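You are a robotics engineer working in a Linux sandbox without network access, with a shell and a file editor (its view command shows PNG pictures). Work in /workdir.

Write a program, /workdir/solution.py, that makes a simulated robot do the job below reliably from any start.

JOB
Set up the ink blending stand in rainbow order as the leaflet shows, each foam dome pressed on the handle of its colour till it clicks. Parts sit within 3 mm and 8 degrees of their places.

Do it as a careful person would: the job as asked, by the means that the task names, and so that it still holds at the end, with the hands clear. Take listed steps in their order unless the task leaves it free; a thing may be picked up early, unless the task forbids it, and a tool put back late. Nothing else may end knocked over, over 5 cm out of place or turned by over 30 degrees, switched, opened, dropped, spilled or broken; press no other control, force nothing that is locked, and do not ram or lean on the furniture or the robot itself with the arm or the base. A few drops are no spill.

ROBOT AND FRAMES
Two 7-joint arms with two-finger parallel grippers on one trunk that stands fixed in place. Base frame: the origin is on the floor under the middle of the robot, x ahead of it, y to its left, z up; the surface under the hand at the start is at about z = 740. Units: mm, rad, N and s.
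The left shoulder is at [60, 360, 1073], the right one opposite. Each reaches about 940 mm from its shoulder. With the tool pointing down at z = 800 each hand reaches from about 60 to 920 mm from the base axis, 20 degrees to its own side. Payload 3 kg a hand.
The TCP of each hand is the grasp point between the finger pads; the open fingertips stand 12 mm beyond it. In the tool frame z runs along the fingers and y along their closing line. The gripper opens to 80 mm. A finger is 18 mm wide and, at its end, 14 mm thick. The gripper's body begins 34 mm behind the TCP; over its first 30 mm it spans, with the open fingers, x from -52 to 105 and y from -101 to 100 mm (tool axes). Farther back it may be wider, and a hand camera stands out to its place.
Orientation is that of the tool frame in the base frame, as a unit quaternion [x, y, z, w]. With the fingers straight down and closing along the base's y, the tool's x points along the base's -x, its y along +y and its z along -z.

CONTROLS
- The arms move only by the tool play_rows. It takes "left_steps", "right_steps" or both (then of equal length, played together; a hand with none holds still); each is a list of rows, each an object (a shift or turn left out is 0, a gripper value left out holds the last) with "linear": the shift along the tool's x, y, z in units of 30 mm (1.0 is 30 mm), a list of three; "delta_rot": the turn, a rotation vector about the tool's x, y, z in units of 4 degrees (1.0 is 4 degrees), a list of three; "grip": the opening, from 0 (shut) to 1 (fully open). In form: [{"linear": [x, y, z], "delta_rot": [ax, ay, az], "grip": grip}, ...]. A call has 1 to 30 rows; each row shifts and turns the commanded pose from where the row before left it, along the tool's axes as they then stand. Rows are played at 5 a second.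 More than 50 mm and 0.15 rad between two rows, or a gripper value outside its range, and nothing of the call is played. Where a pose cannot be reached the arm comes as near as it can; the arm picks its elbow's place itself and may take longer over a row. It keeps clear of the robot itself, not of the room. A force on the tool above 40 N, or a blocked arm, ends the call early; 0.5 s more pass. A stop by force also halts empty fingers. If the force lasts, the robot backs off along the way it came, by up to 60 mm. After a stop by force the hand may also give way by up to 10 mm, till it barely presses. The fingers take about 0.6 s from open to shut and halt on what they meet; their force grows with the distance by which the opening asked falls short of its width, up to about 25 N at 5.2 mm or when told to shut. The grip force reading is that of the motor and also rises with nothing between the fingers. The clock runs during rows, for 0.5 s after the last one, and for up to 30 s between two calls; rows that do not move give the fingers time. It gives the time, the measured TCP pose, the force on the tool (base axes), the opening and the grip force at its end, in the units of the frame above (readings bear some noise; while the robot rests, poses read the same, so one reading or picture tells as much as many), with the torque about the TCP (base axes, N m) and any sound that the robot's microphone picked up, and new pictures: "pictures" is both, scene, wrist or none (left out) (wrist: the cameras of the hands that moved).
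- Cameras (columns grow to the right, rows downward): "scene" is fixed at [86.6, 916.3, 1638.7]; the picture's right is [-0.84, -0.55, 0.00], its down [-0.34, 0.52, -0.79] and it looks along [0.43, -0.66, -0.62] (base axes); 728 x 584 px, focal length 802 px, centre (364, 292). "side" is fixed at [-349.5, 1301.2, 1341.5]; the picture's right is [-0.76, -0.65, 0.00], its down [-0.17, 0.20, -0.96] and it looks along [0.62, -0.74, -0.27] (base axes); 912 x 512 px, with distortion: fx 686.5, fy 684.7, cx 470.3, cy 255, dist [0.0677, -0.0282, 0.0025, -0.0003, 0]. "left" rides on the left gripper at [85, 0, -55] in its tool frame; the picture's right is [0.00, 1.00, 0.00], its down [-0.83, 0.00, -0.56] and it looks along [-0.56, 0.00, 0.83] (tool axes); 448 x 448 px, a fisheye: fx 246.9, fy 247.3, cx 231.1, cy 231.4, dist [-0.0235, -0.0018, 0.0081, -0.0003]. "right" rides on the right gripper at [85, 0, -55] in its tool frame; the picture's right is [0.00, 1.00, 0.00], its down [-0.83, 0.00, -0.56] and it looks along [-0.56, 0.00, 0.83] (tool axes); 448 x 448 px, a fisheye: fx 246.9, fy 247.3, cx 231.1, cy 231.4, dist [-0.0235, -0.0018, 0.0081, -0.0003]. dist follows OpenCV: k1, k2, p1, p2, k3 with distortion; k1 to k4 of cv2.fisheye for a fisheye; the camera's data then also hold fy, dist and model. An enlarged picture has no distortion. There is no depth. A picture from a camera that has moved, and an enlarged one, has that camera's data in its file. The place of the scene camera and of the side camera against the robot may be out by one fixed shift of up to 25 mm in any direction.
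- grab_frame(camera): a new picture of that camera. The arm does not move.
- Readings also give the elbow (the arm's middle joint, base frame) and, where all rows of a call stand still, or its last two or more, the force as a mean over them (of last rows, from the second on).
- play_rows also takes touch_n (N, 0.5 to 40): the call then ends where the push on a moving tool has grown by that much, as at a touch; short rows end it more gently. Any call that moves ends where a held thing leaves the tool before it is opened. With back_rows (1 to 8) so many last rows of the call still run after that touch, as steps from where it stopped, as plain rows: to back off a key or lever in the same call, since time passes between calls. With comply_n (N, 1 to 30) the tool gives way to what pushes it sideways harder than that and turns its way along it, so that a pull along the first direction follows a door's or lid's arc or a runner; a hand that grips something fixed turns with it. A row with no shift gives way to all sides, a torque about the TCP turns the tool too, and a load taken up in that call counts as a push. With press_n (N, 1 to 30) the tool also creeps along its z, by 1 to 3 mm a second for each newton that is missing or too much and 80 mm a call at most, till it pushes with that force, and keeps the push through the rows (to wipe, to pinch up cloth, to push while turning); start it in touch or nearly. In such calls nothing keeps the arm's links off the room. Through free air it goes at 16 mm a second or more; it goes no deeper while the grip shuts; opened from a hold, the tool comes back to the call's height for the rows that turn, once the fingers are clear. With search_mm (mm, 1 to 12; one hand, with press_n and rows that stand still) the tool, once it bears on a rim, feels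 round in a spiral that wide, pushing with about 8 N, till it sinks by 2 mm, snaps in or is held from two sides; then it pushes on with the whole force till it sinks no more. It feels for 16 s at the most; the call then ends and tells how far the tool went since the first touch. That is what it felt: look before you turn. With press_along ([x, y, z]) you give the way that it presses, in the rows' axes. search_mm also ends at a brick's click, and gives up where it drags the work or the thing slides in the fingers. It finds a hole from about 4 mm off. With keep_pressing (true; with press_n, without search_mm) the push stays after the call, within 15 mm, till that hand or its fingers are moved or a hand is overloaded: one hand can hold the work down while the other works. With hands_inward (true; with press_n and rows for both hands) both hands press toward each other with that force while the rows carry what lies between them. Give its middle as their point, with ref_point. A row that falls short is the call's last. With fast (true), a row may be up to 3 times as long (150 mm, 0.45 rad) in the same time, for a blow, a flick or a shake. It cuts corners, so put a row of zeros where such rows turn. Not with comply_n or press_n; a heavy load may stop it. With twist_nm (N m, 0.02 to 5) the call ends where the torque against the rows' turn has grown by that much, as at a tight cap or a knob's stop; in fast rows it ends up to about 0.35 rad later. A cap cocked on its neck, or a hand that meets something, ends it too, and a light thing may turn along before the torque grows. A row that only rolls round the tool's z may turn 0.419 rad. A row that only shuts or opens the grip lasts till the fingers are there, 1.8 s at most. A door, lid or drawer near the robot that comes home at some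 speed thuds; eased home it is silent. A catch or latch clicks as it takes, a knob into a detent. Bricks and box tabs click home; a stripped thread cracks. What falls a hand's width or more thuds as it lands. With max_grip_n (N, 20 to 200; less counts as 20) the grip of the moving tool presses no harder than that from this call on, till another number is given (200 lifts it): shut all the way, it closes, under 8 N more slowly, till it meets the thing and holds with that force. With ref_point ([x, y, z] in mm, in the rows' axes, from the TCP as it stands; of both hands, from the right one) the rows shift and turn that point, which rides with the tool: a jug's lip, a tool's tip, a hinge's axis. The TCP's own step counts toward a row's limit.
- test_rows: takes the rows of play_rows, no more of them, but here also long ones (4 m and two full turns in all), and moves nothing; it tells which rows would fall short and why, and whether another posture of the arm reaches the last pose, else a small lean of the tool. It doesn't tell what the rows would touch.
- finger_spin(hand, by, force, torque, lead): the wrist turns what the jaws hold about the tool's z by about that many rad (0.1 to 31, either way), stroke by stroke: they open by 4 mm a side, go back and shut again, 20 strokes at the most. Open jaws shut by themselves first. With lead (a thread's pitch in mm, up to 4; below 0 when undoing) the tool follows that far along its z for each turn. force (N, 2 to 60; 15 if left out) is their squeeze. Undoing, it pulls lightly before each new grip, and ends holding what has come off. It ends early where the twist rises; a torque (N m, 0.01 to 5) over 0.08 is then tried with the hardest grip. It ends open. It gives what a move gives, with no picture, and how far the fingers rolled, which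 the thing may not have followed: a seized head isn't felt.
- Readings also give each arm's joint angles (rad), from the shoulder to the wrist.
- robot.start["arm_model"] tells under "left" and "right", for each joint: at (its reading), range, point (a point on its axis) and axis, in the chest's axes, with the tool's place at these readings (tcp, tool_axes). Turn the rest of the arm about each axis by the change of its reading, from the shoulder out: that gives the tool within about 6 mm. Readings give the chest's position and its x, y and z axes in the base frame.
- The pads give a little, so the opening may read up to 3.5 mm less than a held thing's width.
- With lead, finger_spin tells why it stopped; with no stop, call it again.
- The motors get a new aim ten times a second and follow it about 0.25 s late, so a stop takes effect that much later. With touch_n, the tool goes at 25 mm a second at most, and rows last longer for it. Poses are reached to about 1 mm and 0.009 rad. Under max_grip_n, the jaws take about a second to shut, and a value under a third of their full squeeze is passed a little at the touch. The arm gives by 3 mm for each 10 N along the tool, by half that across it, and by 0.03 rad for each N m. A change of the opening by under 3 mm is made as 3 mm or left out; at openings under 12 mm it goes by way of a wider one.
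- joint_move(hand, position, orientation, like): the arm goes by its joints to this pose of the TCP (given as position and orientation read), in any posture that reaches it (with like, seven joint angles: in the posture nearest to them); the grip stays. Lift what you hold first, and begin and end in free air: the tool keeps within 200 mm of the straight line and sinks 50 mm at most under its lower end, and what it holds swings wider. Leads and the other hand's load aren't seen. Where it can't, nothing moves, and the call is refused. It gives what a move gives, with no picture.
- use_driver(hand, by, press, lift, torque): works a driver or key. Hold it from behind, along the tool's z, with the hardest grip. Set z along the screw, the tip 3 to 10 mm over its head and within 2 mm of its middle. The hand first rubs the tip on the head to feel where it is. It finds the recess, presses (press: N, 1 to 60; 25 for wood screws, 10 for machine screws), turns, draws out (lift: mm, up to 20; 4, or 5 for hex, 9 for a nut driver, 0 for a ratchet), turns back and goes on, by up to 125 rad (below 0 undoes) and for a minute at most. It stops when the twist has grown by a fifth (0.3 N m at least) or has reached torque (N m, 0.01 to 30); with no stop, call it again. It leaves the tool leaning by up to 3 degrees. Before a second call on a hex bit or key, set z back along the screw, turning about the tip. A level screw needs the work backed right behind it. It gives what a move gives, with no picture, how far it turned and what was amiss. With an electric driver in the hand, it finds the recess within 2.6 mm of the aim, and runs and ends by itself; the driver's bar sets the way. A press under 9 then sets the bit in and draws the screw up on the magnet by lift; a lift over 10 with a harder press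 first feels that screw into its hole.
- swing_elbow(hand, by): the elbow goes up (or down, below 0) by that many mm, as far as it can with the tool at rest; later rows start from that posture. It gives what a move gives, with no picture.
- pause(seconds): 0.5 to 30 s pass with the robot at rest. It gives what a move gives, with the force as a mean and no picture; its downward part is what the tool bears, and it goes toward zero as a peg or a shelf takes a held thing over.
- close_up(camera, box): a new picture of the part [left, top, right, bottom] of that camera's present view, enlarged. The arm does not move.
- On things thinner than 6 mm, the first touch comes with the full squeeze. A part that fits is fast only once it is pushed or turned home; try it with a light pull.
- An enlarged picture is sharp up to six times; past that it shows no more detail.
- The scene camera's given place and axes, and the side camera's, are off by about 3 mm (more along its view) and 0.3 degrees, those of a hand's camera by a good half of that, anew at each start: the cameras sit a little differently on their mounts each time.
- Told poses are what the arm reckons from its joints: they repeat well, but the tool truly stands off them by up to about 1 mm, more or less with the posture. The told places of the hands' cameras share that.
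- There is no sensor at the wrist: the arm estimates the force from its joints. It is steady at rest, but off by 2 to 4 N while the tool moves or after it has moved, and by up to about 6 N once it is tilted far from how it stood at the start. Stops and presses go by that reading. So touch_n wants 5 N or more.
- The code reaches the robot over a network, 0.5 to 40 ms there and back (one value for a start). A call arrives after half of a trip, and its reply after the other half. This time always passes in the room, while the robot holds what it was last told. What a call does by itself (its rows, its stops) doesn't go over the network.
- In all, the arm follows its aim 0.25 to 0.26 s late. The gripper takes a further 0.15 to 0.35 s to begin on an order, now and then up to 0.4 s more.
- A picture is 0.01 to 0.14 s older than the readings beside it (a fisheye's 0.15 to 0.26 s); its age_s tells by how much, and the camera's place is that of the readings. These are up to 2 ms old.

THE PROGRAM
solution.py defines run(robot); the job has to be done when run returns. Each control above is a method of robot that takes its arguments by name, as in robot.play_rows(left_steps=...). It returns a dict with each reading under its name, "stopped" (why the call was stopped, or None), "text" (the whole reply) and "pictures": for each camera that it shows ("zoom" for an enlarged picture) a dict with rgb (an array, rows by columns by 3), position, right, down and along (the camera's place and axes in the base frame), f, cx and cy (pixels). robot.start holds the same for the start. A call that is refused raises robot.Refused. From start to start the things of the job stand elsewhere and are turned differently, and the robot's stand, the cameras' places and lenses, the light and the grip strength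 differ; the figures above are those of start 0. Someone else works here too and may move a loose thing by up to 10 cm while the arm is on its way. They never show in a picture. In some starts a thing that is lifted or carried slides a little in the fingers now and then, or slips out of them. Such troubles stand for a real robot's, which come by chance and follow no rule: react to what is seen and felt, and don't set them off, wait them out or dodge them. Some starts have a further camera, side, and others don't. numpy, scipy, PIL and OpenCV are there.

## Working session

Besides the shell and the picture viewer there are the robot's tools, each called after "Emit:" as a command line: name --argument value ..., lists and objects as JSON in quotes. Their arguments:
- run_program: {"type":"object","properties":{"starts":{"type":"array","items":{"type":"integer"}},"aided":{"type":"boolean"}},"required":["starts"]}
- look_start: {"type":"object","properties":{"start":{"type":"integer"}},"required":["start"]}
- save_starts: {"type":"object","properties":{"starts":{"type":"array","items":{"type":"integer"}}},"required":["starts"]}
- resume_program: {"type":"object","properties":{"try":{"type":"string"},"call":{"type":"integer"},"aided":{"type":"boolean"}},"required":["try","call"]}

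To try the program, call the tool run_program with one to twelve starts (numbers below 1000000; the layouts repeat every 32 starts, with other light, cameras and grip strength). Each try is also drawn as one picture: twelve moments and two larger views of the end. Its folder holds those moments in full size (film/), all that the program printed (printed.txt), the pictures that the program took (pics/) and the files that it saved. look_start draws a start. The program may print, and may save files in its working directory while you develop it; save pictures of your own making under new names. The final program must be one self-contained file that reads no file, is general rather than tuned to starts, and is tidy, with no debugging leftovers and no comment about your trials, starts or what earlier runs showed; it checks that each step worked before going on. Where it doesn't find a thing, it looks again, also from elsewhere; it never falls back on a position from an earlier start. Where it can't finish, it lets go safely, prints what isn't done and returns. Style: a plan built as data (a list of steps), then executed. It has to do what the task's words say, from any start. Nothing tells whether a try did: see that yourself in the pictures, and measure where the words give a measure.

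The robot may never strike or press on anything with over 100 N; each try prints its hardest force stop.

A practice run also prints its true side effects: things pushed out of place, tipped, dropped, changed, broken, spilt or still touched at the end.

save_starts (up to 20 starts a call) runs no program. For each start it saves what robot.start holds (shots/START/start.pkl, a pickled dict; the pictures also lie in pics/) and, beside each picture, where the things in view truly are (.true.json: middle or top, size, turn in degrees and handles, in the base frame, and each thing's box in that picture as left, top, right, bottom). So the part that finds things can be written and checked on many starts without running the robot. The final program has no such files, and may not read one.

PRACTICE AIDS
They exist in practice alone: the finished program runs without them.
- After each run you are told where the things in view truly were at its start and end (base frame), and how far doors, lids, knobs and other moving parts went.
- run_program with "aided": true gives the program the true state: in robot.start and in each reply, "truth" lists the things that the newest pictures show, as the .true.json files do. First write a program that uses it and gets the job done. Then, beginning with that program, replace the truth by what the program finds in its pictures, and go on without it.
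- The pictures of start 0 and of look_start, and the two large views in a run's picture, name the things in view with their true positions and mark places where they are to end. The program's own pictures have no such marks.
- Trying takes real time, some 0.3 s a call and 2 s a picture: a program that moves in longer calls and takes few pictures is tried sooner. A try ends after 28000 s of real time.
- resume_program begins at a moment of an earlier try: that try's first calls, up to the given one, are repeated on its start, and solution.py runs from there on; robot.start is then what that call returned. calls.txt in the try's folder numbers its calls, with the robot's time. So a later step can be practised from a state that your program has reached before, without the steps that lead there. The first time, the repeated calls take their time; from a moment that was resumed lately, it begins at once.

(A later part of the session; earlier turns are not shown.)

```bash
cd /workdir && cat dev/brief.sh && for s in 0 1 2 3 5 7 8 10; do echo "== $s"; grep -n "Setback\|leant\|elbow out\|stuck\|studied\|ASIDE\|    stand\|taken\|out of reach" runs/019_start$s/log.txt | cut -c1-170 | head -40; done
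```

```text
#!/bin/bash
# brief log: only what is out of the ordinary
grep -v "place seatings \(left\|right\)\|direct$\|^    shut\|^    handle\|^    pressed\|snap'\|changed by as much" runs/$1*/log.txt | awk '!(/^    seen/ && $(NF-2)>0.8 && $(NF-4)<5) && !(/^    hold/ && $(NF-2)>0.7) && !(/^    result/ && /True/) && !(/down nudge 0.0/)' | sed 's/^    /  /; s/ real [0-9]*//; s/  */ /g' | cut -c1-${2:-130}
== 0
54:    stand [-0.5, -3.9, 0.4] sup 0.91
108:    stand [2.8, -0.6, 1.8] sup 0.87
113:    stand [-3.0, 1.6, -3.4] sup 0.92
246:    stand [-3.5, -0.8, -1.5] sup 0.92
249:    stand [-1.9, -4.0, 1.0] sup 0.69
253:    stand [-3.1, 2.3, 1.2] sup 0.9
257:    stand [6.7, 0.4, 0.1] sup 0.86
262:    stand [-3.3, 0.3, 1.9] sup 0.99
273:    studied purple dome [471.0, -416.0, 751.0] 3 sup [1.0, 0.14] ([470.5, -415.5, 751.6], [-0.02, 0.01, 1.0])
281:    stand [2.4, 2.1, -1.6] sup 0.99
== 1
26:    stand [-0.2, -3.3, 0.1] sup 0.95
55:    stand [-0.6, -3.9, -0.2] sup 0.97
193:    stand [-5.2, -3.0, -0.4] sup 0.78
198:    stand [-0.1, 2.6, 2.4] sup 0.89
201:    stand [-1.3, -0.8, -2.2] sup 0.75
205:    stand [6.2, 1.1, 0.8] sup 0.97
208:    stand [0.7, -2.7, -0.0] sup 0.79
212:    stand [-1.6, 1.3, 2.0] sup 0.93
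223:    stand [0.9, 1.5, -2.2] sup 1.0
243:    stand [4.0, -4.2, -0.3] sup 0.87
247:    stand [9.6, -0.5, -0.4] sup 0.69
252:    stand [3.4, 2.3, 2.5] sup 0.93
255:    stand [-7.0, 1.1, -2.0] sup 1.0
258:    stand [-9.8, 0.8, 0.1] sup 1.0
284:    stuck right [619.6, -325.4, 879.2] for [626.0, -270.1, 887.6] [0.4, 0.3, -0.3, 2.2, 0.2, 0.6, -2.1]
285:Setback: the right arm did not get there: stopped in row 7 (right hand): the held thing left the tool; the commanded pose is now the measured one
286:Setback: the yellow dome has left the fingers
289:    studied yellow dome [452.0, -352.0, 765.0] 3 sup [0.53, 0.62] ([450.9, -353.7, 752.2], [0.28, 0.07, -0.96])
299:    taken True [0.9, -0.4, -0.5] 25.6 26.2 [2.7, -1.9, 0.7] [-5.4, 1.6, -0.8] sight [-0.04, 0.98, -0.21] [-0.04, -0.98, -0.21]
313:    stand [5.4, 0.0, 0.9] sup 0.91
316:    stand [-4.4, -0.0, -1.5] sup 0.75
320:    stand [6.2, -0.4, 2.1] sup 0.78
324:    stand [-6.2, 0.7, 0.2] sup 0.68
329:    stand [-3.5, 0.7, 1.6] sup 0.99
332:    stand [-5.3, -0.6, -1.9] sup 0.67
336:    stand [7.5, 0.3, -1.1] sup 0.89
339:    stand [5.4, -1.0, 1.8] sup 0.82
343:    stand [-2.7, 0.4, -3.8] sup 0.76
348:    stand [-4.4, 0.3, 3.0] sup 0.68
358:    stand [3.4, 0.1, -0.2] sup 0.95
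361:    stand [3.0, -0.8, -1.8] sup 0.71
365:    stand [-3.2, 0.5, 2.6] sup 0.87
380:    stand [-2.9, -0.4, -0.8] sup 0.75
== 2
27:    stand [0.6, 3.3, 0.0] sup 0.86
41:    stand [0.2, 2.9, 0.2] sup 0.86
50:    stuck right [687.5, -380.7, 816.5] for [688.1, -380.0, 816.1] [0.1, 0.6, -0.1, 1.9, 0.1, 0.6, -0.1]
51:Setback: the right arm did not get there: stopped in row 6 (right hand): the held thing left the tool; the commanded pose is now the measured one
52:Setback: the green ink has left the fingers
54:    studied green ink [687.0, -388.0, 760.0] 3 sup [0.95] ([687.1, -387.7, 760.7], [0.01, -0.0, 1.0])
66:    stand [0.9, 3.2, -0.2] sup 0.96
185:    studied green handle [740.0, -12.0, 765.0] 3 sup [0.89] ([740.1, 20.6, 752.6], [-0.01, -0.99, 0.11])
195:    taken True [-0.2, 0.6, 0.2] 30.4 18.5 [2.2, 0.4, -0.2] [-0.1, 0.2, -1.7] sight [-0.17, -0.69, -0.71] [-0.17, 0.69, -0.71]
275:    stand [2.0, 1.5, 0.6] sup 0.8
278:    stand [-1.3, -1.6, -0.5] sup 0.39
315:    stand [3.0, 0.1, 0.5] sup 0.85
334:    stand [-2.3, -0.9, -1.3] sup 0.99
337:    stand [-8.0, 1.3, -0.2] sup 0.92
341:    stand [5.0, -1.0, -0.0] sup 0.9
346:    stand [7.0, -1.1, 0.7] sup 1.0
349:    stand [-3.4, 0.7, -1.0] sup 0.58
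355:    stand [6.0, -0.9, -0.1] sup 0.78
357:Setback: the blue handle is not as it was left
373:    stand [-5.5, 0.4, -0.2] sup 0.91
== 3
9:    stand [0.1, -0.8, 3.3] sup 0.98
54:    stand [3.1, -0.2, -0.1] sup 0.95
83:orange dome ASIDE t 210.8 q3 [-0.3, 0.2] real 349
100:    stand [-0.7, 0.5, -3.2] sup 0.88
114:    stand [1.8, -0.4, 2.2] sup 0.89
128:    stand [-0.7, 0.3, -2.6] sup 0.94
151:    stand [0.5, -0.3, 2.5] sup 0.8
210:    stand [-1.3, 0.1, -2.4] sup 0.95
268:    stand [1.5, -7.7, -0.7] sup 0.89
284:    stand [-0.3, 3.9, 1.7] sup 0.9
287:    stand [1.5, -3.0, -0.0] sup 0.63
295:    stand [-1.7, 3.2, -0.0] sup 0.74
== 5
40:    stand [1.1, 2.2, 0.3] sup 0.94
68:    stand [1.5, 2.1, 0.2] sup 0.95
97:    stand [0.2, 2.3, 1.8] sup 0.74
107:    stand [-0.3, -2.3, -1.9] sup 0.97
112:    stand [-1.1, 2.7, 2.1] sup 0.67
122:    stand [1.2, -3.0, -2.1] sup 0.94
128:    stand [-2.5, 3.8, 3.6] sup 0.8
138:    stand [2.6, -3.7, -3.9] sup 0.94
156:    stand [0.5, 3.1, 0.2] sup 0.71
175:    stand [-0.8, -2.8, -0.1] sup 0.83
260:    stand [-1.1, 2.6, 1.0] sup 0.88
263:    stand [1.2, -2.7, -1.2] sup 0.68
== 7
5:    elbow out [324.0, -541.0, 1136.0] [-0.6, 1.1, -0.2, 1.0, 0.2, 1.0, 0.8]
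7:    elbow out [325.0, -541.0, 1131.0] [-0.5, 1.1, -0.2, 1.0, 0.2, 1.0, 0.8]
8:    elbow out [324.0, -543.0, 1132.0] [-0.6, 1.1, -0.2, 1.0, 0.2, 1.0, 0.8]
9:    elbow out [325.0, -542.0, 1131.0] [-0.6, 1.1, -0.2, 1.0, 0.2, 1.0, 0.8]
10:    elbow out [327.0, -544.0, 1117.0] [-0.6, 1.2, -0.2, 1.0, 0.2, 1.0, 0.8]
11:    elbow out [327.0, -544.0, 1117.0] [-0.6, 1.2, -0.2, 1.0, 0.2, 1.0, 0.8]
32:    stand [-0.8, 3.5, -0.1] sup 0.92
39:    studied yellow ink [843.0, -779.0, 751.0] 3 sup [0.89] ([842.8, -779.4, 752.2], [-0.01, 0.0, 1.0])
63:    stand [-0.5, 3.3, -0.2] sup 0.89
81:    stand [-0.5, 3.4, -0.2] sup 0.88
91:    elbow out [82.0, -606.0, 1287.0] [-1.8, 0.7, 1.0, 2.5, -0.9, 0.6, -1.7]
107:    stand [-0.2, 3.0, -0.0] sup 0.96
166:    studied green handle [851.0, 66.0, 747.0] 3 sup [0.82] ([810.3, 68.5, 754.9], [0.99, -0.12, 0.12])
176:    taken True [-0.1, 0.2, 0.2] 30.7 19.0 [-0.9, -0.9, -0.1] [-0.3, -0.4, -1.4] sight [0.01, -0.8, -0.6] [0.01, 0.8, -0.59]
300:    out of reach: left c2.0 [347.0, -324.0, 757.0] tilt 42 roll -76 bend 14 o0
== 8
48:    stuck right [541.8, -270.7, 846.5] for [660.4, -126.0, 844.4] [0.1, 0.2, 0.1, 2.4, -0.0, 0.5, -0.9]
49:Setback: the right arm did not get there: stopped in row 6 (right hand): the held thing left the tool; the commanded pose is now the measured one
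50:Setback: the yellow ink has left the fingers
52:    studied yellow ink [496.0, -287.0, 758.0] 3 sup [0.89] ([488.5, -286.8, 757.9], [1.0, 0.08, 0.01])
62:    taken True [0.2, 0.5, -0.5] 35.1 36.0 [-1.0, -0.7, 0.6] [3.5, 0.5, 1.4] sight [-0.09, -0.89, -0.44] [-0.09, 0.89, -0.44]
70:    stand [-0.5, -4.5, -0.2] sup 0.93
84:    stand [-0.1, -2.7, -0.1] sup 0.97
98:    stand [-0.8, -3.6, -0.0] sup 0.94
112:    stand [-0.4, -2.8, -0.2] sup 0.94
164:    taken True [0.4, 0.5, 0.2] 30.8 18.4 [-0.9, 1.3, 0.6] [2.1, 1.3, -0.8] sight [0.06, -0.77, -0.63] [0.07, 0.77, -0.63]
191:    studied purple handle [956.0, 218.0, 771.0] 3 sup [0.96] ([952.1, 218.9, 775.8], [-0.0, 0.0, 1.0])
212:    stand [-4.3, -4.0, -0.3] sup 0.72
222:    stand [4.8, 3.9, 0.5] sup 0.97
228:    stand [-4.5, -4.0, -0.2] sup 0.7
233:    stand [4.2, 4.0, 0.2] sup 0.66
251:    stand [-0.4, 0.7, 0.0] sup 0.34
258:    stand [-0.2, 0.3, 0.0] sup 0.4
301:    stand [0.8, 2.1, -1.1] sup 0.99
341:    stand [-3.3, -0.4, 1.8] sup 0.8
351:    stand [3.1, 3.0, -2.4] sup 1.0
354:    stand [3.4, 0.2, 0.8] sup 0.94
359:    stand [3.9, -0.0, 0.2] sup 0.9
370:    stuck right [530.1, -288.2, 881.1] for [511.6, -210.4, 888.0] [0.6, 0.1, -0.4, 2.5, 0.1, 0.5, -0.4]
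371:Setback: the right arm did not get there: stopped in row 8 (right hand): the held thing left the tool; the commanded pose is now the measured one
372:Setback: the purple dome has left the fingers
374:    studied purple dome [590.0, -402.0, 760.0] 3 sup [1.0, 0.15] ([591.9, -403.1, 756.5], [-0.33, -0.0, 0.94])
382:    stand [-7.5, -0.7, -0.4] sup 0.99
== 10
26:    stand [2.6, 0.2, -0.3] sup 0.96
35:    stuck right [735.2, -315.7, 807.5] for [735.5, -315.8, 807.6] [0.2, 0.8, -0.2, 1.7, 0.2, 0.7, -0.1]
36:Setback: the right arm did not get there: stopped in row 6 (right hand): the held thing left the tool; the commanded pose is now the measured one
37:Setback: the yellow ink has left the fingers
39:    studied yellow ink [733.0, -306.0, 752.0] 3 sup [0.8] ([731.7, -305.5, 753.6], [-0.0, -0.01, 1.0])
72:    studied blue ink [904.0, -500.0, 765.0] 3 sup [1.0] ([923.2, -477.1, 753.3], [-0.01, -0.01, 1.0])
93:    stand [3.1, -0.0, 0.1] sup 0.9
126:    studied orange handle [899.0, 95.0, 770.0] 3 sup [0.93] ([892.1, 99.6, 774.5], [0.0, 0.0, 1.0])
160:    stuck right [616.1, 111.1, 901.9] for [665.2, -163.0, 885.8] [0.4, 0.8, 0.4, 1.4, -0.3, 1.0, -0.4]
161:Setback: the right arm did not get there: stopped in row 6 (right hand): the held thing left the tool; the commanded pose is now the measured one
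162:Setback: the yellow handle has left the fingers
164:    studied yellow handle [585.0, 110.0, 755.0] 3 sup [0.89] ([583.7, 110.4, 763.6], [-0.43, -0.89, 0.12])
174:    taken True [0.8, -0.6, 1.0] 31.2 18.8 [-1.0, -1.7, -3.6] [0.0, 0.7, 1.5] sight [-0.06, -0.73, -0.68] [-0.07, 0.73, -0.68]
247:    stand [0.2, -2.7, -0.6] sup 1.0
267:    stand [2.0, -2.9, -1.4] sup 0.57
271:    stand [-1.8, 1.4, 1.2] sup 1.0
312:    stuck right [598.1, -229.5, 882.4] for [668.4, -271.2, 888.9] [-0.1, 0.3, 0.4, 2.2, -0.2, 0.6, -0.4]
313:Setback: the right arm did not get there: stopped in row 7 (right hand): the held thing left the tool; the commanded pose is now the measured one
314:Setback: the blue dome has left the fingers
316:    studied blue dome [548.0, -168.0, 765.0] 3 sup [0.78] ([548.7, -162.4, 752.4], [0.12, 0.3, -0.95])
326:    taken True [-0.7, 0.3, 0.8] 27.2 26.4 [1.8, -4.1, -4.6] [-0.7, 0.2, 2.7] sight [-0.06, -1.0, 0.02] [-0.07, 1.0, 0.02]
330:    stand [-0.8, 4.0, -0.4] sup 0.69
357:    stand [-2.0, 0.1, 1.5] sup 0.75
```

View /workdir/runs/019_start2/film.png

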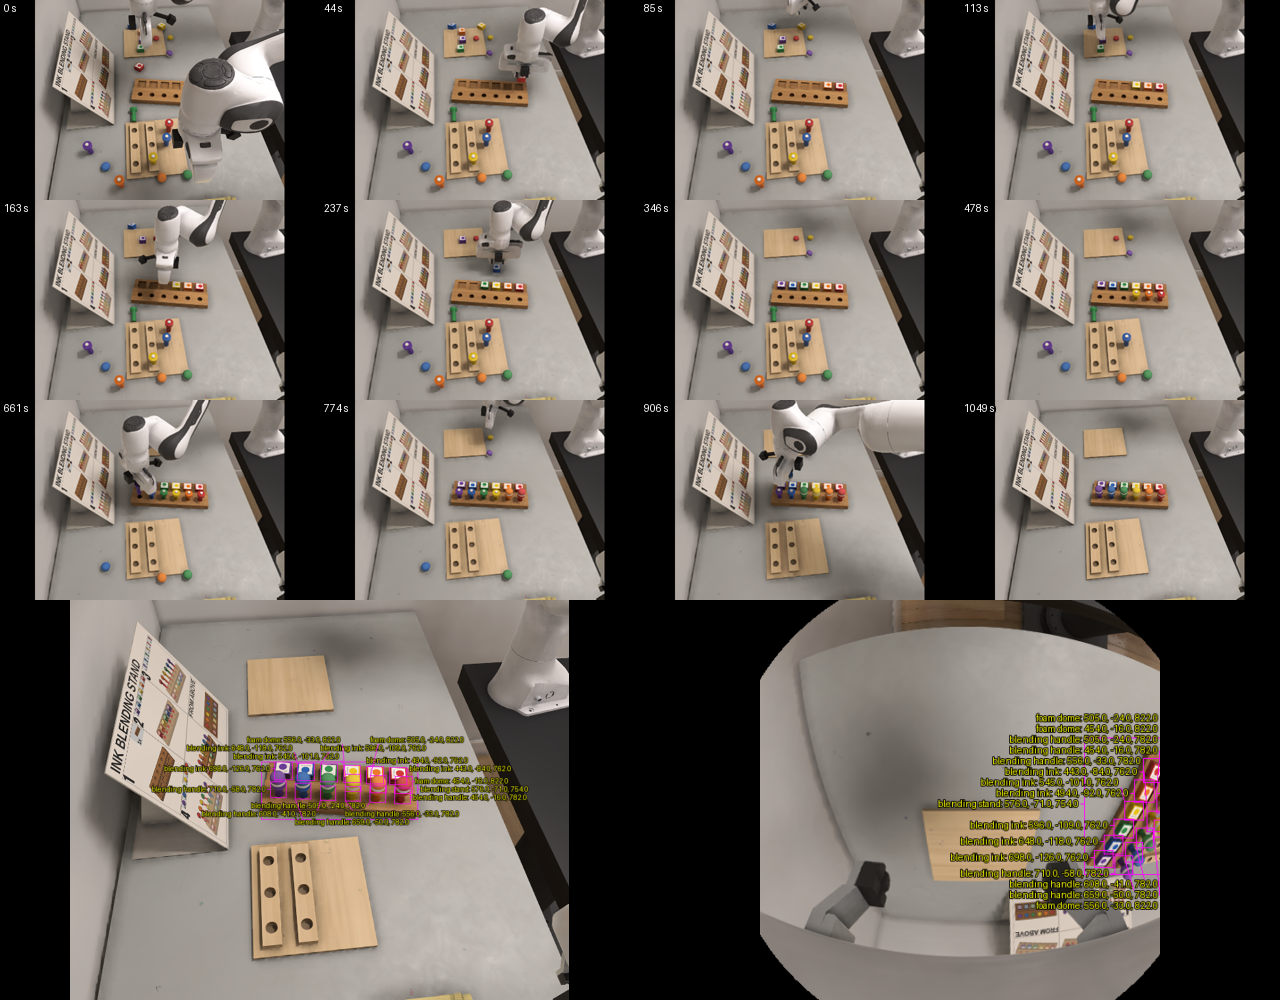

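```bash
cd /workdir && cp -r src old/src_019 && cat src/10_shapes.py src/30_world.py
```

```text
# ---------------------------------------------------------------- shapes

class Shape:
    """A body, described by the edges that a camera can see of it.

    An edge sample lies between two faces. It is seen where the body's outline runs through it or,
    if it is `lasting`, whenever one of its faces is well turned to the camera. At a `coloured` edge the
    body's colour ends in the direction `outward`; the other edges show by contrast alone.
    """
    RAY_STEPS = np.geomspace(0.8, 70, 18)[:, None]

    def __init__(self, depth, lumps):
        self.depth = depth
        self.lumps = lumps
        self.skin = np.concatenate(lumps)
        self.middle = (self.skin.min(0) + self.skin.max(0)) / 2
        self.samples = np.zeros((0, 17))
        self.steadiness = 0.0   # how much better a fit has to be if it is to turn the body

    def add(self, points, along, faces, outward=None, coloured=True):
        lasting = outward is not None
        columns = [points, along, *faces, outward if lasting else np.add(*faces), [lasting, coloured]]
        block = np.hstack([np.broadcast_to(c, (len(points), np.shape(c)[-1])) for c in columns])
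        self.samples = np.vstack([self.samples, block])

    def add_line(self, start, end, faces, spacing=3.0, **kind):
        count = max(1, round(np.linalg.norm(np.subtract(end, start)) / spacing))
        share = (np.arange(count)[:, None] + 0.5) / count
        self.add(start + share * np.subtract(end, start), np.subtract(end, start), faces, **kind)

    def add_circle(self, centre, radius, faces, outward=None, coloured=True):
        """Faces and outward direction are given as (radial, axial) pairs."""
        radial = around(max(20, round(2.6 * radius)))
        faces = [radial * r + Z * z for r, z in faces]
        outward = None if outward is None else radial * outward[0] + Z * outward[1]
        self.add(centre + radial * radius, np.cross(Z, radial), faces, outward, coloured)

    def edges(self, pose, eye):
        """Points of the edges seen from `eye`, their normals across the line of sight, and their kind."""
        local_eye = carry(np.linalg.inv(pose), eye)
        sight = unit(local_eye - self.samples[:, :3])
        first, second = ((self.samples[:, k:k + 3] * sight).sum(1) for k in (6, 9))
        rows = self.samples[np.where(self.samples[:, 15] > 0, np.maximum(first, second) > 0.3, first * second < 0)]
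        points, along, lasting, coloured = rows[:, :3], rows[:, 3:6], rows[:, 15] > 0, rows[:, 16] > 0
        ray = unit(points - local_eye)
        across = unit(np.cross(along, ray))
        side = np.sign((across * rows[:, 12:15]).sum(1))[:, None]
        march = ray[:, None] * self.RAY_STEPS
        hidden = (self.depth(points[:, None] - march) > 0.3).any(1)
        backed = (self.depth((points + across * side)[:, None] + march) > 0).any(1)
        seen = ~hidden & ~(backed & coloured & ~lasting)
        points = carry(pose, points[seen])
        normals = unit(np.cross(along[seen] @ pose[:3, :3].T, points - eye)) * side[seen]
        return points, normals, coloured[seen]


def lathe(profile, white):
    """A turned body from its (radius, height) profile; `white` lists the stretches without colour."""
    profile = np.array(profile, float)
    runs = unit(np.diff(profile, axis=0))
    normals = runs[:, ::-1] * [1, -1]
    heights = profile[1:-1, 1] + 1e-4 * np.arange(len(profile) - 2)

    def depth(points):
        z = points[..., 2]
        wall = np.interp(z, heights, profile[1:-1, 0]) - np.hypot(points[..., 0], points[..., 1])
        return np.minimum(wall, np.minimum(z, profile[-1, 1] - z))

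    lumps = [np.concatenate([around(32) * r + Z * z for r, z in np.linspace(a, b, 4)])
             for a, b in zip(profile, profile[1:])]
    shape = Shape(depth, lumps)
    for k, (start, end) in enumerate(zip(profile, profile[1:])):
        coloured = k not in white
        count = round(np.linalg.norm(end - start) / 2.5) if abs(normals[k, 1]) < 0.99 else 0
        faces = [around(48, half) * normals[k, 0] + Z * normals[k, 1] for half in (-0.5, 0.5)]
        for share in (np.arange(count) + 0.5) / max(count, 1):
            r, z = start + share * (end - start)
            shape.add(around(48) * r + Z * z, around(48) * runs[k, 0] + Z * runs[k, 1], faces, coloured=coloured)
        if k and coloured == (k - 1 not in white):
            shape.add_circle(Z * start[1], start[0], normals[k - 1:k + 1], coloured=coloured)
        elif k:
            outward = (runs[k - 1] + runs[k]) * (-1 if coloured else 1)
            shape.add_circle(Z * start[1], start[0], normals[k - 1:k + 1], outward)
    return shape


def quarter_turns():
    return [turn(Z * k * np.pi / 2) for k in range(4)]


def ink_shape():
    half, height, bevel, label = 18.0, 24.15, 2.0, 15.0
    low, high = np.array([-half, -half, 0]), np.array([half, half, height])
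    shape = Shape(lambda points: box_depth(points, low, high) - 0.3, [box_skin(low, high, 4)])
    inner = half - bevel
    for quarter in quarter_turns():
        out, side = quarter[:, 0], quarter[:, 1]
        bottom, top = out * inner + Z * bevel, out * inner + Z * (height - bevel)
        for start, end, a, b in ((bottom - side * inner, bottom + side * inner, out, -Z),
                                 (top - side * inner, top + side * inner, out, Z),
                                 (bottom + side * inner, top + side * inner, out, side)):
            fan = [a * np.cos(t) + b * np.sin(t) for t in np.linspace(0, np.pi / 2, 4)]
            for faces in zip(fan, fan[1:]):
                bulge = unit(np.add(*faces)) * bevel
                shape.add_line(start + bulge, end + bulge, faces)
        corner = out * label + Z * height
        shape.add_line(corner - side * label, corner + side * label, (Z, Z), outward=-out)
        seam = out * half + Z * 12
        shape.add_line(seam - side * inner, seam + side * inner, (out, out), outward=Z, coloured=False)
    return shape


def underside_shape(dome):
    """A dome by its white base, a ring around the socket."""
    shape = Shape(dome.depth, dome.lumps)
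    shape.add_circle(Z * 0, 15.83, [(0, -1), (0, -1)], (1, 0))
    shape.add_circle(Z * 0, 6.3, [(0, -1), (0, -1)], (-1, 0))
    return shape


def stand_shapes():
    """The stand by its outline, and by the marks on its top: edges, holes and pockets."""
    length, width, step, low, high = 164.75, 64.85, -1.85, 17.9, 28.0
    blocks = [np.array([[-length, -width, 0], [length, width, low]]),
              np.array([[-length, step, 0], [length, width, high]])]
    outline, marks = (Shape(lambda points: np.maximum(*[box_depth(points, *block) for block in blocks]),
                            [box_skin(*block, 8) for block in blocks]) for _ in range(2))
    section = np.array([[0, -width, 0], [0, width, 0], [0, width, high], [0, step, high],
                        [0, step, low], [0, -width, low]])
    for before, corner, after in zip(np.roll(section, 1, 0), section, np.roll(section, -1, 0)):
        face_before, face = unit(np.cross(corner - before, X)), unit(np.cross(after - corner, X))
        lines = [(corner - X * length, corner + X * length, (face_before, face))]
        lines += [(corner + end * length, after + end * length, (face, end)) for end in (X, -X)]
        for start, end, faces in lines:
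            outline.add_line(start, end, faces, 6)
            if min(start[2], end[2]) > 0 and max(f[2] for f in faces) > 0.5:
                marks.add_line(start, end, faces, 6, outward=np.add(*faces), coloured=False)
    for x in COLUMNS:
        marks.add_circle(np.array([x, ROW, high]), 10.52, [(0, 1), (0, 1)], (1, 0), coloured=False)
        for quarter in quarter_turns():
            middle, side = quarter[:, 0] * 18.8 + [x, -ROW, low], quarter[:, 1] * 16.8
            marks.add_line(middle - side, middle + side, (Z, Z), 4, outward=quarter[:, 0], coloured=False)
    return {"stand": outline, "marks": marks}


def board_shape(rails=()):
    half, rail = np.array([109.5, 112, 0]), np.array([17, 100, 0])
    blocks = [np.array([-half, half + Z * 9])] + [X * x + np.array([-rail, rail + Z * 24.5]) for x in rails]
    shape = Shape(lambda points: np.max([box_depth(points, *block) for block in blocks], 0),
                  [box_skin(*block, 8) for block in blocks])
    for quarter, (z, face) in product(quarter_turns(), ((0, -Z), (9, Z))):
        out, side = quarter[:, 0], quarter[:, 1]
        shape.add_line((out - side) * half + Z * z, (out + side) * half + Z * z, (out, face), 6)
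    for x, y in product(rails, (-68, 0, 68)):
        shape.add_circle(np.array([x, y, 24.5]), 10.5, [(0, 1), (0, 1)], (1, 0), coloured=False)
    return shape


RAILS = (10.5, 73.5)
COLUMNS, ROW = np.arange(-130, 131, 52), 34     # x of the stand's six places; y of its holes, and -y of its pockets
SHAPES = {
    **stand_shapes(), "board": board_shape(), "rack": board_shape(RAILS), "ink": ink_shape(),
    "handle": lathe([(0, 0), (8.35, 0), (9.64, 1.1), (9.91, 24), (7.41, 35.3), (7.97, 43.3), (15.77, 50.5),
                     (15.77, 61.75), (15.52, 62), (6.06, 62), (6.06, 67.1), (4.7, 68.5), (0, 68.5)], white=(9, 10, 11)),
    "dome": lathe([(0, 0), (15.83, 0), (15.83, 7.18), (15.9, 13.9), (13.4, 18.9), (7.5, 22), (0.5, 23), (0, 23)],
                  white=(0, 1)),
}
SHAPES["underside"] = underside_shape(SHAPES["dome"])
SHAPES["dome"].steadiness = SHAPES["underside"].steadiness = 0.12

# ---------------------------------------------------------------- what is known of the table

BOARD_TOP = TABLE + 9
LEAFLET_WIDTH, LEAFLET_DEPTH, LEAFLET_SLOPE = 420, 150, 1.73
AREA = grid(np.arange(280, 1140, 4), np.arange(-1020, 640, 4), [TABLE])[:, :, 0]
SEATS = {"ink": (-ROW, 10), "handle": (ROW, 8), "dome": (ROW, 70)}   # y and z of a part's base on the stand
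SURE = {"ink": 0.38, "handle": 0.52, "dome": 0.68}                # support that tells a part from others of its colour


@dataclass(eq=False)
class Part:
    kind: str
    colour: str
    pose: np.ndarray = None
    done: bool = False          # it sits in its seat
    clicked: bool = False       # a dome that has been pressed home
    support: float = 0.0        # how well it fitted the pictures in which it was found
    studied: bool = False       # its pose comes from pictures from several sides
    hunts: int = 0              # how often it has been searched for in vain
    last_place: np.ndarray = None
    misses: list = field(default_factory=list)

    @property
    def shape(self):
        return SHAPES[self.kind]

    @property
    def middle(self):
        return carry(self.pose, self.shape.middle)

    def lumps(self, grown=1.0):
        middle = self.shape.middle
        return [carry(self.pose, middle + (lump - middle) * grown) for lump in self.shape.lumps]

    def respun(self, pose, like):
        """A round part's turn about its axis does not show, so it is kept as it is in another pose."""
        return pose if self.kind == "ink" else pointed(frame(pose[:3, 3], like[:3, :3]), unit(pose[:3, 2]))

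    def looks(self, pose):
        """The shape and the tint by which the part is made out in a pose; a dome on its head hides its colour."""
        on_its_head = self.kind == "dome" and tilt_of(pose) > 130 * DEG
        return (SHAPES["underside"], "white") if on_its_head else (self.shape, self.colour)

    def leanings(self, pose):
        """Starts for a fit near a pose; a dome's outline is too round to lead from one tilt to another."""
        leans = around(6) * 22 * DEG if self.kind == "dome" else []
        return [pose] + [leant(pose, self.shape.middle, lean) for lean in leans]

    def __str__(self):
        return f"{self.colour} {self.kind}"


def resting_poses(kind, place, floors):
    """The usual ways in which a part rests at a place, on floors of these heights."""
    shape = SHAPES[kind]
    ways = {"ink": [(0, 15, 90)], "handle": [(0, 360, 360), (83, 20, 360)], "dome": [(0, 360, 360)]}[kind]
    turns = [turn(Z * yaw * DEG) @ turn(Y * tilt * DEG) for tilt, step, last in ways for yaw in range(0, last, step)]
    return [frame((place - axes @ shape.middle) * [1, 1, 0] + Z * (floor - (shape.skin @ axes[2]).min()), axes)
            for axes in turns for floor in floors]


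def all_turns(kind):
    """Orientations, evenly spread, in which a part may come to lie after a fall."""
    step = np.pi / 8
    return [turn(Z * yaw) @ turn(Y * tilt) @ turn(Z * spin) for tilt in np.arange(9) * step
            for yaw in np.linspace(0, 2 * np.pi, max(1, round(16 * np.sin(tilt))), endpoint=False)
            for spin in np.arange(4 if kind == "ink" else 1) * step]


def nearest_views(views, point, count):
    seeing = [view for view in views if view.sees(point)]
    return sorted(seeing, key=lambda view: np.linalg.norm(view.eye - point) / view.focal[0])[:count]


class World:
    def __init__(self):
        self.parts = [Part(kind, colour) for kind in SEATS for colour in RAINBOW]
        self.stand = None
        self.boards = []
        self.leaflet = None
        self.back_wall = self.right_wall = None
        self.bare = None

    def part(self, kind, colour):
        return next(p for p in self.parts if (p.kind, p.colour) == (kind, colour))

    def others(self, part=None):
        return [p for p in self.parts if p is not part and p.pose is not None]

    def seat(self, part):
        """Where a part belongs; a dome belongs on its handle as that stands."""
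        handle = self.part("handle", part.colour)
        if part.kind == "dome" and handle.done:
            return frame(carry(handle.pose, Z * 68.5) - Z * 6.5, self.stand[:3, :3])
        return self.stand @ frame((COLUMNS[RAINBOW.index(part.colour)], *SEATS[part.kind]))

    def clear_view(self, view, point, but=None, lumps=()):
        """The view without what lies before a point: wood, these lumps, and all parts but one."""
        distance = np.linalg.norm(point - view.eye)
        cover = [lump for other in self.others(but) for lump in other.lumps(1.06)
                 if np.linalg.norm(lump.mean(0) - view.eye) < distance and np.linalg.norm(other.middle - point) < 170]
        return view.hiding(cover + list(lumps), self.in_wood)

    def find_room(self, views):
        """Walls, leaflet, boards and the bare stretches of the table."""
        (light, colourful, wood), seen = mosaic(
            views, lambda v: (np.log(v.rgb.mean(-1) + 0.02), v.hsv[..., 1], v.mask("board")), AREA)
        self.bare = (colourful < 0.18) & (light > -0.9) & (seen > 0.3)
        xs, ys = AREA[:, 0, 0], AREA[0, :, 1]
        rise = np.zeros_like(light)
        rise[1:-1] = np.clip(light[2:] - light[:-2], -0.15, 0.15) * (xs[1:-1, None] > 740) * self.bare[2:]
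        self.leaflet = best_rectangle(rise, AREA, (8, LEAFLET_WIDTH), 20, np.arange(-12, 13) * DEG)[1]

        def groove(profile, places, first, last):
            depth = np.minimum(np.roll(profile, 5), np.roll(profile, -5)) - profile
            return places[np.argmax(np.where((places > first) & (places < last), depth, -9))]

        beside = (np.abs(ys - self.leaflet[1, 3]) > 300) & (ys > -700) & (ys < 450)
        self.back_wall = groove(np.median(light[:, beside], 1), xs, self.leaflet[0, 3] + LEAFLET_DEPTH, 1115)
        self.right_wall = groove(np.median(light[(xs > 400) & (xs < 950)], 0), ys, -995, -620)
        self.boards = []
        for _ in range(2):
            score, pose = best_rectangle(wood, AREA, (222, 228), 14, np.arange(-45, 45, 1.5) * DEG)
            if score > 0.25:
                self.boards.append(self.fit_board(pose, nearest_views(views, pose[:3, 3], 4)))
                wood = wood * (np.linalg.norm(AREA - pose[:3, 3], axis=-1) > 160)

    @staticmethod
    def fit_board(pose, views):
        """Kind and pose of a board; one that shows dark holes is a rack with rails."""
        holes = np.array([[x, y, 24] for x, y in product(RAILS, (-68, 0, 68))])
        poses = [pose @ frame(axes=quarter) for quarter in quarter_turns()]
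        places = np.array([carry(p, np.vstack([holes, holes + Y * 24])) for p in poses])
        value = mosaic(views, lambda v: [v.hsv[..., 2]], places)[0][0]
        shade = value[:, :6].mean(1) / np.median(value[:, 6:])
        kind = "rack" if shade.min() < 0.74 else "board"
        return kind, fit(SHAPES[kind], "board", poses[shade.argmin()], views, (8, 5, 3, 2.5), ON_TABLE)[0]

    def find_stand(self, views):
        """Look for the stand anywhere in the views; tell whether it was found."""
        places = AREA + Z * 20
        (wood,), seen = mosaic(views, lambda v: [v.mask("stand")], places)
        evidence = (wood - 0.3) * np.minimum(seen * 5, 1)
        pose = best_rectangle(evidence, places, (332, 132), 16, np.arange(0, 180, 2) * DEG)[1]
        poses = [pose, pose @ frame(axes=turn(Z * np.pi))]
        if self.stand is None:
            rows = np.array([carry(p, [[x, ROW, 28] for x in COLUMNS]) for p in poses])
            pose = poses[mosaic(views, lambda v: [v.rgb.mean(-1)], rows)[0][0].mean(1).argmin()]
        else:
            pose = max(poses, key=lambda p: p[:3, 0] @ self.stand[:3, 0])
        pose = fit(SHAPES["stand"], "stand", pose, views, (10, 6, 4, 3), ON_TABLE)[0]
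        return self.fit_stand(nearest_views(views, pose[:3, 3], 4) or views, pose)

    def fit_stand(self, views, guess):
        """Take the stand's pose from the marks on its top; tell whether they are there."""
        start = slide_onto_marks(SHAPES["marks"], at_height(guess, TABLE), views, 8)
        pose, support = fit(SHAPES["marks"], "stand", start, views, (2.5, 2, 1.2, 0.8), FLAT)
        self.dbg = (pose, support)  # dev
        found = support > 0.4 and abs(pose[2, 3] - TABLE) < 5
        if found:
            self.move_stand(pose)
        return found

    def move_stand(self, pose):
        pose = frame(pose[:3, 3], turn(Z * np.arctan2(pose[1, 0], pose[0, 0])))
        for part in self.parts:
            if part.done:
                part.pose = pose @ np.linalg.inv(self.stand) @ part.pose
        self.stand = pose

    def without_known(self, views, colours):
        """The views without the known parts of these colours."""
        known = [lump for part in self.others() if part.colour in colours for lump in part.lumps(1.2)]
        return [view.hiding(known) for view in views]

    def find_parts(self, wanted, views):
        """Look for these parts, resting as usual, anywhere in the views; those that are not found get no pose.

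        Returns the places where their colours show, the plainest first.
        """
        for part in wanted:
            part.pose, part.studied = None, False
        colours = sorted({part.colour for part in wanted})
        views = self.without_known(views, colours)
        levels = np.array([mosaic(views, lambda v: [v.mask(c) for c in colours], AREA + Z * height)[0]
                           for height in (12, 24, 38, 58)])
        floor, in_front, places = self.floor_height(AREA), ~self.behind_leaflet(AREA), []
        for colour, votes in zip(colours, levels.swapaxes(0, 1)):
            votes = np.max([cv2.GaussianBlur(v, (0, 0), 1.8) - cv2.GaussianBlur(v, (0, 0), 14) for v in votes], 0)
            finds = []
            for i, j in peaks_of(votes * in_front, 0.17):
                near = floor[max(i - 5, 0):i + 6, max(j - 5, 0):j + 6]
                floors = {near.min(), min(near.max(), BOARD_TOP)}
                places.append(AREA[i, j] + Z * 25)
                chosen = nearest_views(views, places[-1], 4)
                for part in wanted:
                    if part.colour == colour and chosen:
                        extent = np.array([1, 1, 0]) * (28 if part.kind == "handle" else 17.5)
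                        rests = resting_poses(part.kind, AREA[i, j], floors)
                        start = search(part.shape, colour, rests, extent, chosen)[0]
                        finds.append((*fit(part.shape, colour, start, chosen, (5, 4, 3, 2), LOOSE), part))
            for pose, support, part in sorted(finds, key=lambda find: -find[1]):
                middle = carry(pose, part.shape.middle)
                taken = any(other.colour == colour and other.shape.depth(carry(np.linalg.inv(other.pose), middle)) > -7
                            for other in self.others())
                if part.pose is None and support > SURE[part.kind] and not taken:
                    part.pose, part.support = pose, support
        return places

    def find_rings(self, views):
        """The places where a dome seems to lie on its head."""
        evidence = white_rings(self.without_known(views, RAINBOW), AREA + Z * 27) * ~self.behind_leaflet(AREA)
        return [AREA[peak] + Z * 25 for peak in peaks_of(evidence, 0.4)]

    def find_upset(self, part, views, place):
        """Look for a part that may lie any way up near a place, in views from several sides."""
        part.pose, finds = None, [(None, 0.0)]
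        views = [self.clear_view(view, place) for view in self.without_known(views, [part.colour])]
        steps = np.arange(-54, 55, 3)
        cells = place * [1, 1, 0] + grid(steps, steps, np.arange(TABLE + 2, TABLE + 100, 3)).reshape(len(steps), -1, 3)
        shares = [sample(view.mask(part.colour) * view.open, view.project(cells)) / len(views) for view in views]
        weight = np.sum(shares, 0) ** 8
        if np.sum(weight) > 10:
            centre = np.average(cells.reshape(-1, 3), 0, weight.ravel())
            finds.append(fit_any_way_up(part.shape, part.colour, all_turns(part.kind), centre, views))
        if part.kind == "dome" and views:
            rests = [frame((*place[:2], TABLE + height), DOWN) for height in range(23, 60, 7)]
            start = search(SHAPES["underside"], "white", rests, (28, 28, 0), views)[0]
            finds.append(fit(SHAPES["underside"], "white", start, views, (5, 4) + FINE, LOOSE))
        pose, part.support = max(finds, key=lambda find: find[1])
        self.dbg = finds  # dev
        part.pose, part.studied = (pose, True) if part.support > 0.55 else (None, False)

    def is_seated(self, part, slack=1.0):
        """Whether a part sits in its seat; a dome that has clicked cannot sit askew, however it looks."""
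        error = np.linalg.inv(self.seat(part)) @ part.pose
        yaw = abs(wrap(4 * np.arctan2(error[1, 0], error[0, 0]))) / 4 if part.kind == "ink" else 0
        rise = {"ink": 2.5, "handle": 3.0, "dome": 4.2}[part.kind]
        shares = (np.linalg.norm(error[:2, 3]) / 3, abs(error[2, 3]) / rise, max(tilt_of(error), yaw) / (7 * DEG))
        return max(shares) < (4 if part.clicked else slack)

    def loose_near(self, point, radius, but):
        """The parts that are not in their seats and lie near a point, the nearest first."""
        distances = {part: np.linalg.norm((part.middle - point)[:2]) for part in self.others(but) if not part.done}
        return sorted((part for part in distances if distances[part] < radius), key=distances.get)

    def behind_leaflet(self, places):
        local = carry(np.linalg.inv(self.leaflet), places)
        return (local[..., 0] > 5) & (np.abs(local[..., 1]) < LEAFLET_WIDTH / 2)

    def floor_height(self, places):
        """Height of the table, a board, a rail or the stand under these places."""
        height = np.full(places.shape[:-1], TABLE)
        for kind, pose in self.boards + [("stand", self.stand)]:
            local = carry(np.linalg.inv(pose), places)[..., :2]
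            for lump in SHAPES[kind].lumps:
                over = box_depth(local, lump.min(0)[:2], lump.max(0)[:2]) > 0
                height[over] = np.maximum(height[over], TABLE + lump[:, 2].max())
        return height

    def in_wood(self, points):
        """Which points lie in the stand or in a rail."""
        height = self.floor_height(points)
        return (height > BOARD_TOP + 1) & (points[..., 2] < height + 0.5)

    def things(self, but=None):
        """Convex lumps of the boards, the stand and all parts but one."""
        wood = [carry(at_height(pose, TABLE), lump) for kind, pose in self.boards + [("stand", self.stand)]
                for lump in SHAPES[kind].lumps]
        return wood + [lump for other in self.others(but) for lump in other.lumps()]

    def solids(self, but=None):
        """Convex lumps of everything on and around the table, save one part."""
        half = LEAFLET_WIDTH / 2 + 2
        leaflet = [carry(self.leaflet, box_skin((x, -half, 0), (240, half, (x + 4) * LEAFLET_SLOPE), 999))
                   for x in range(0, LEAFLET_DEPTH, 3)]
        walls = [box_skin((self.back_wall - 6, -1200, 0), (1300, 900, 2000), 9999),
                 box_skin((0, -1200, 0), (1300, self.right_wall + 6, 2000), 9999)]
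        return self.things(but) + leaflet + walls


class Relief:
    """The height of the highest thing over each place of the table."""
    CORNER, CELL, SIZE = np.array([0, -1200]), 1.5, (850, 1400)

    def __init__(self, lumps):
        self.heights = np.full(self.SIZE, TABLE, np.float32)
        self.widened = {}
        for lump in sorted(lumps, key=lambda lump: lump[:, 2].max()):
            outline = cv2.convexHull(self.cells(lump)[:, ::-1].astype(np.int32))
            cv2.fillConvexPoly(self.heights, outline, max(lump[:, 2].max(), TABLE))

    def cells(self, points):
        return np.rint((points[..., :2] - self.CORNER) / self.CELL).astype(int)

    def overlap(self, points, margin):
        """How far each set of points has to rise to clear everything within `margin` to its sides."""
        if margin not in self.widened:
            disc = cv2.getStructuringElement(cv2.MORPH_ELLIPSE, (2 * round(margin / self.CELL) + 1,) * 2)
            self.widened[margin] = cv2.dilate(self.heights, disc)
        heights = self.widened[margin].take(self.cells(points) @ [self.SIZE[1], 1], mode="clip")
        return (heights - points[..., 2]).max(-1)
```

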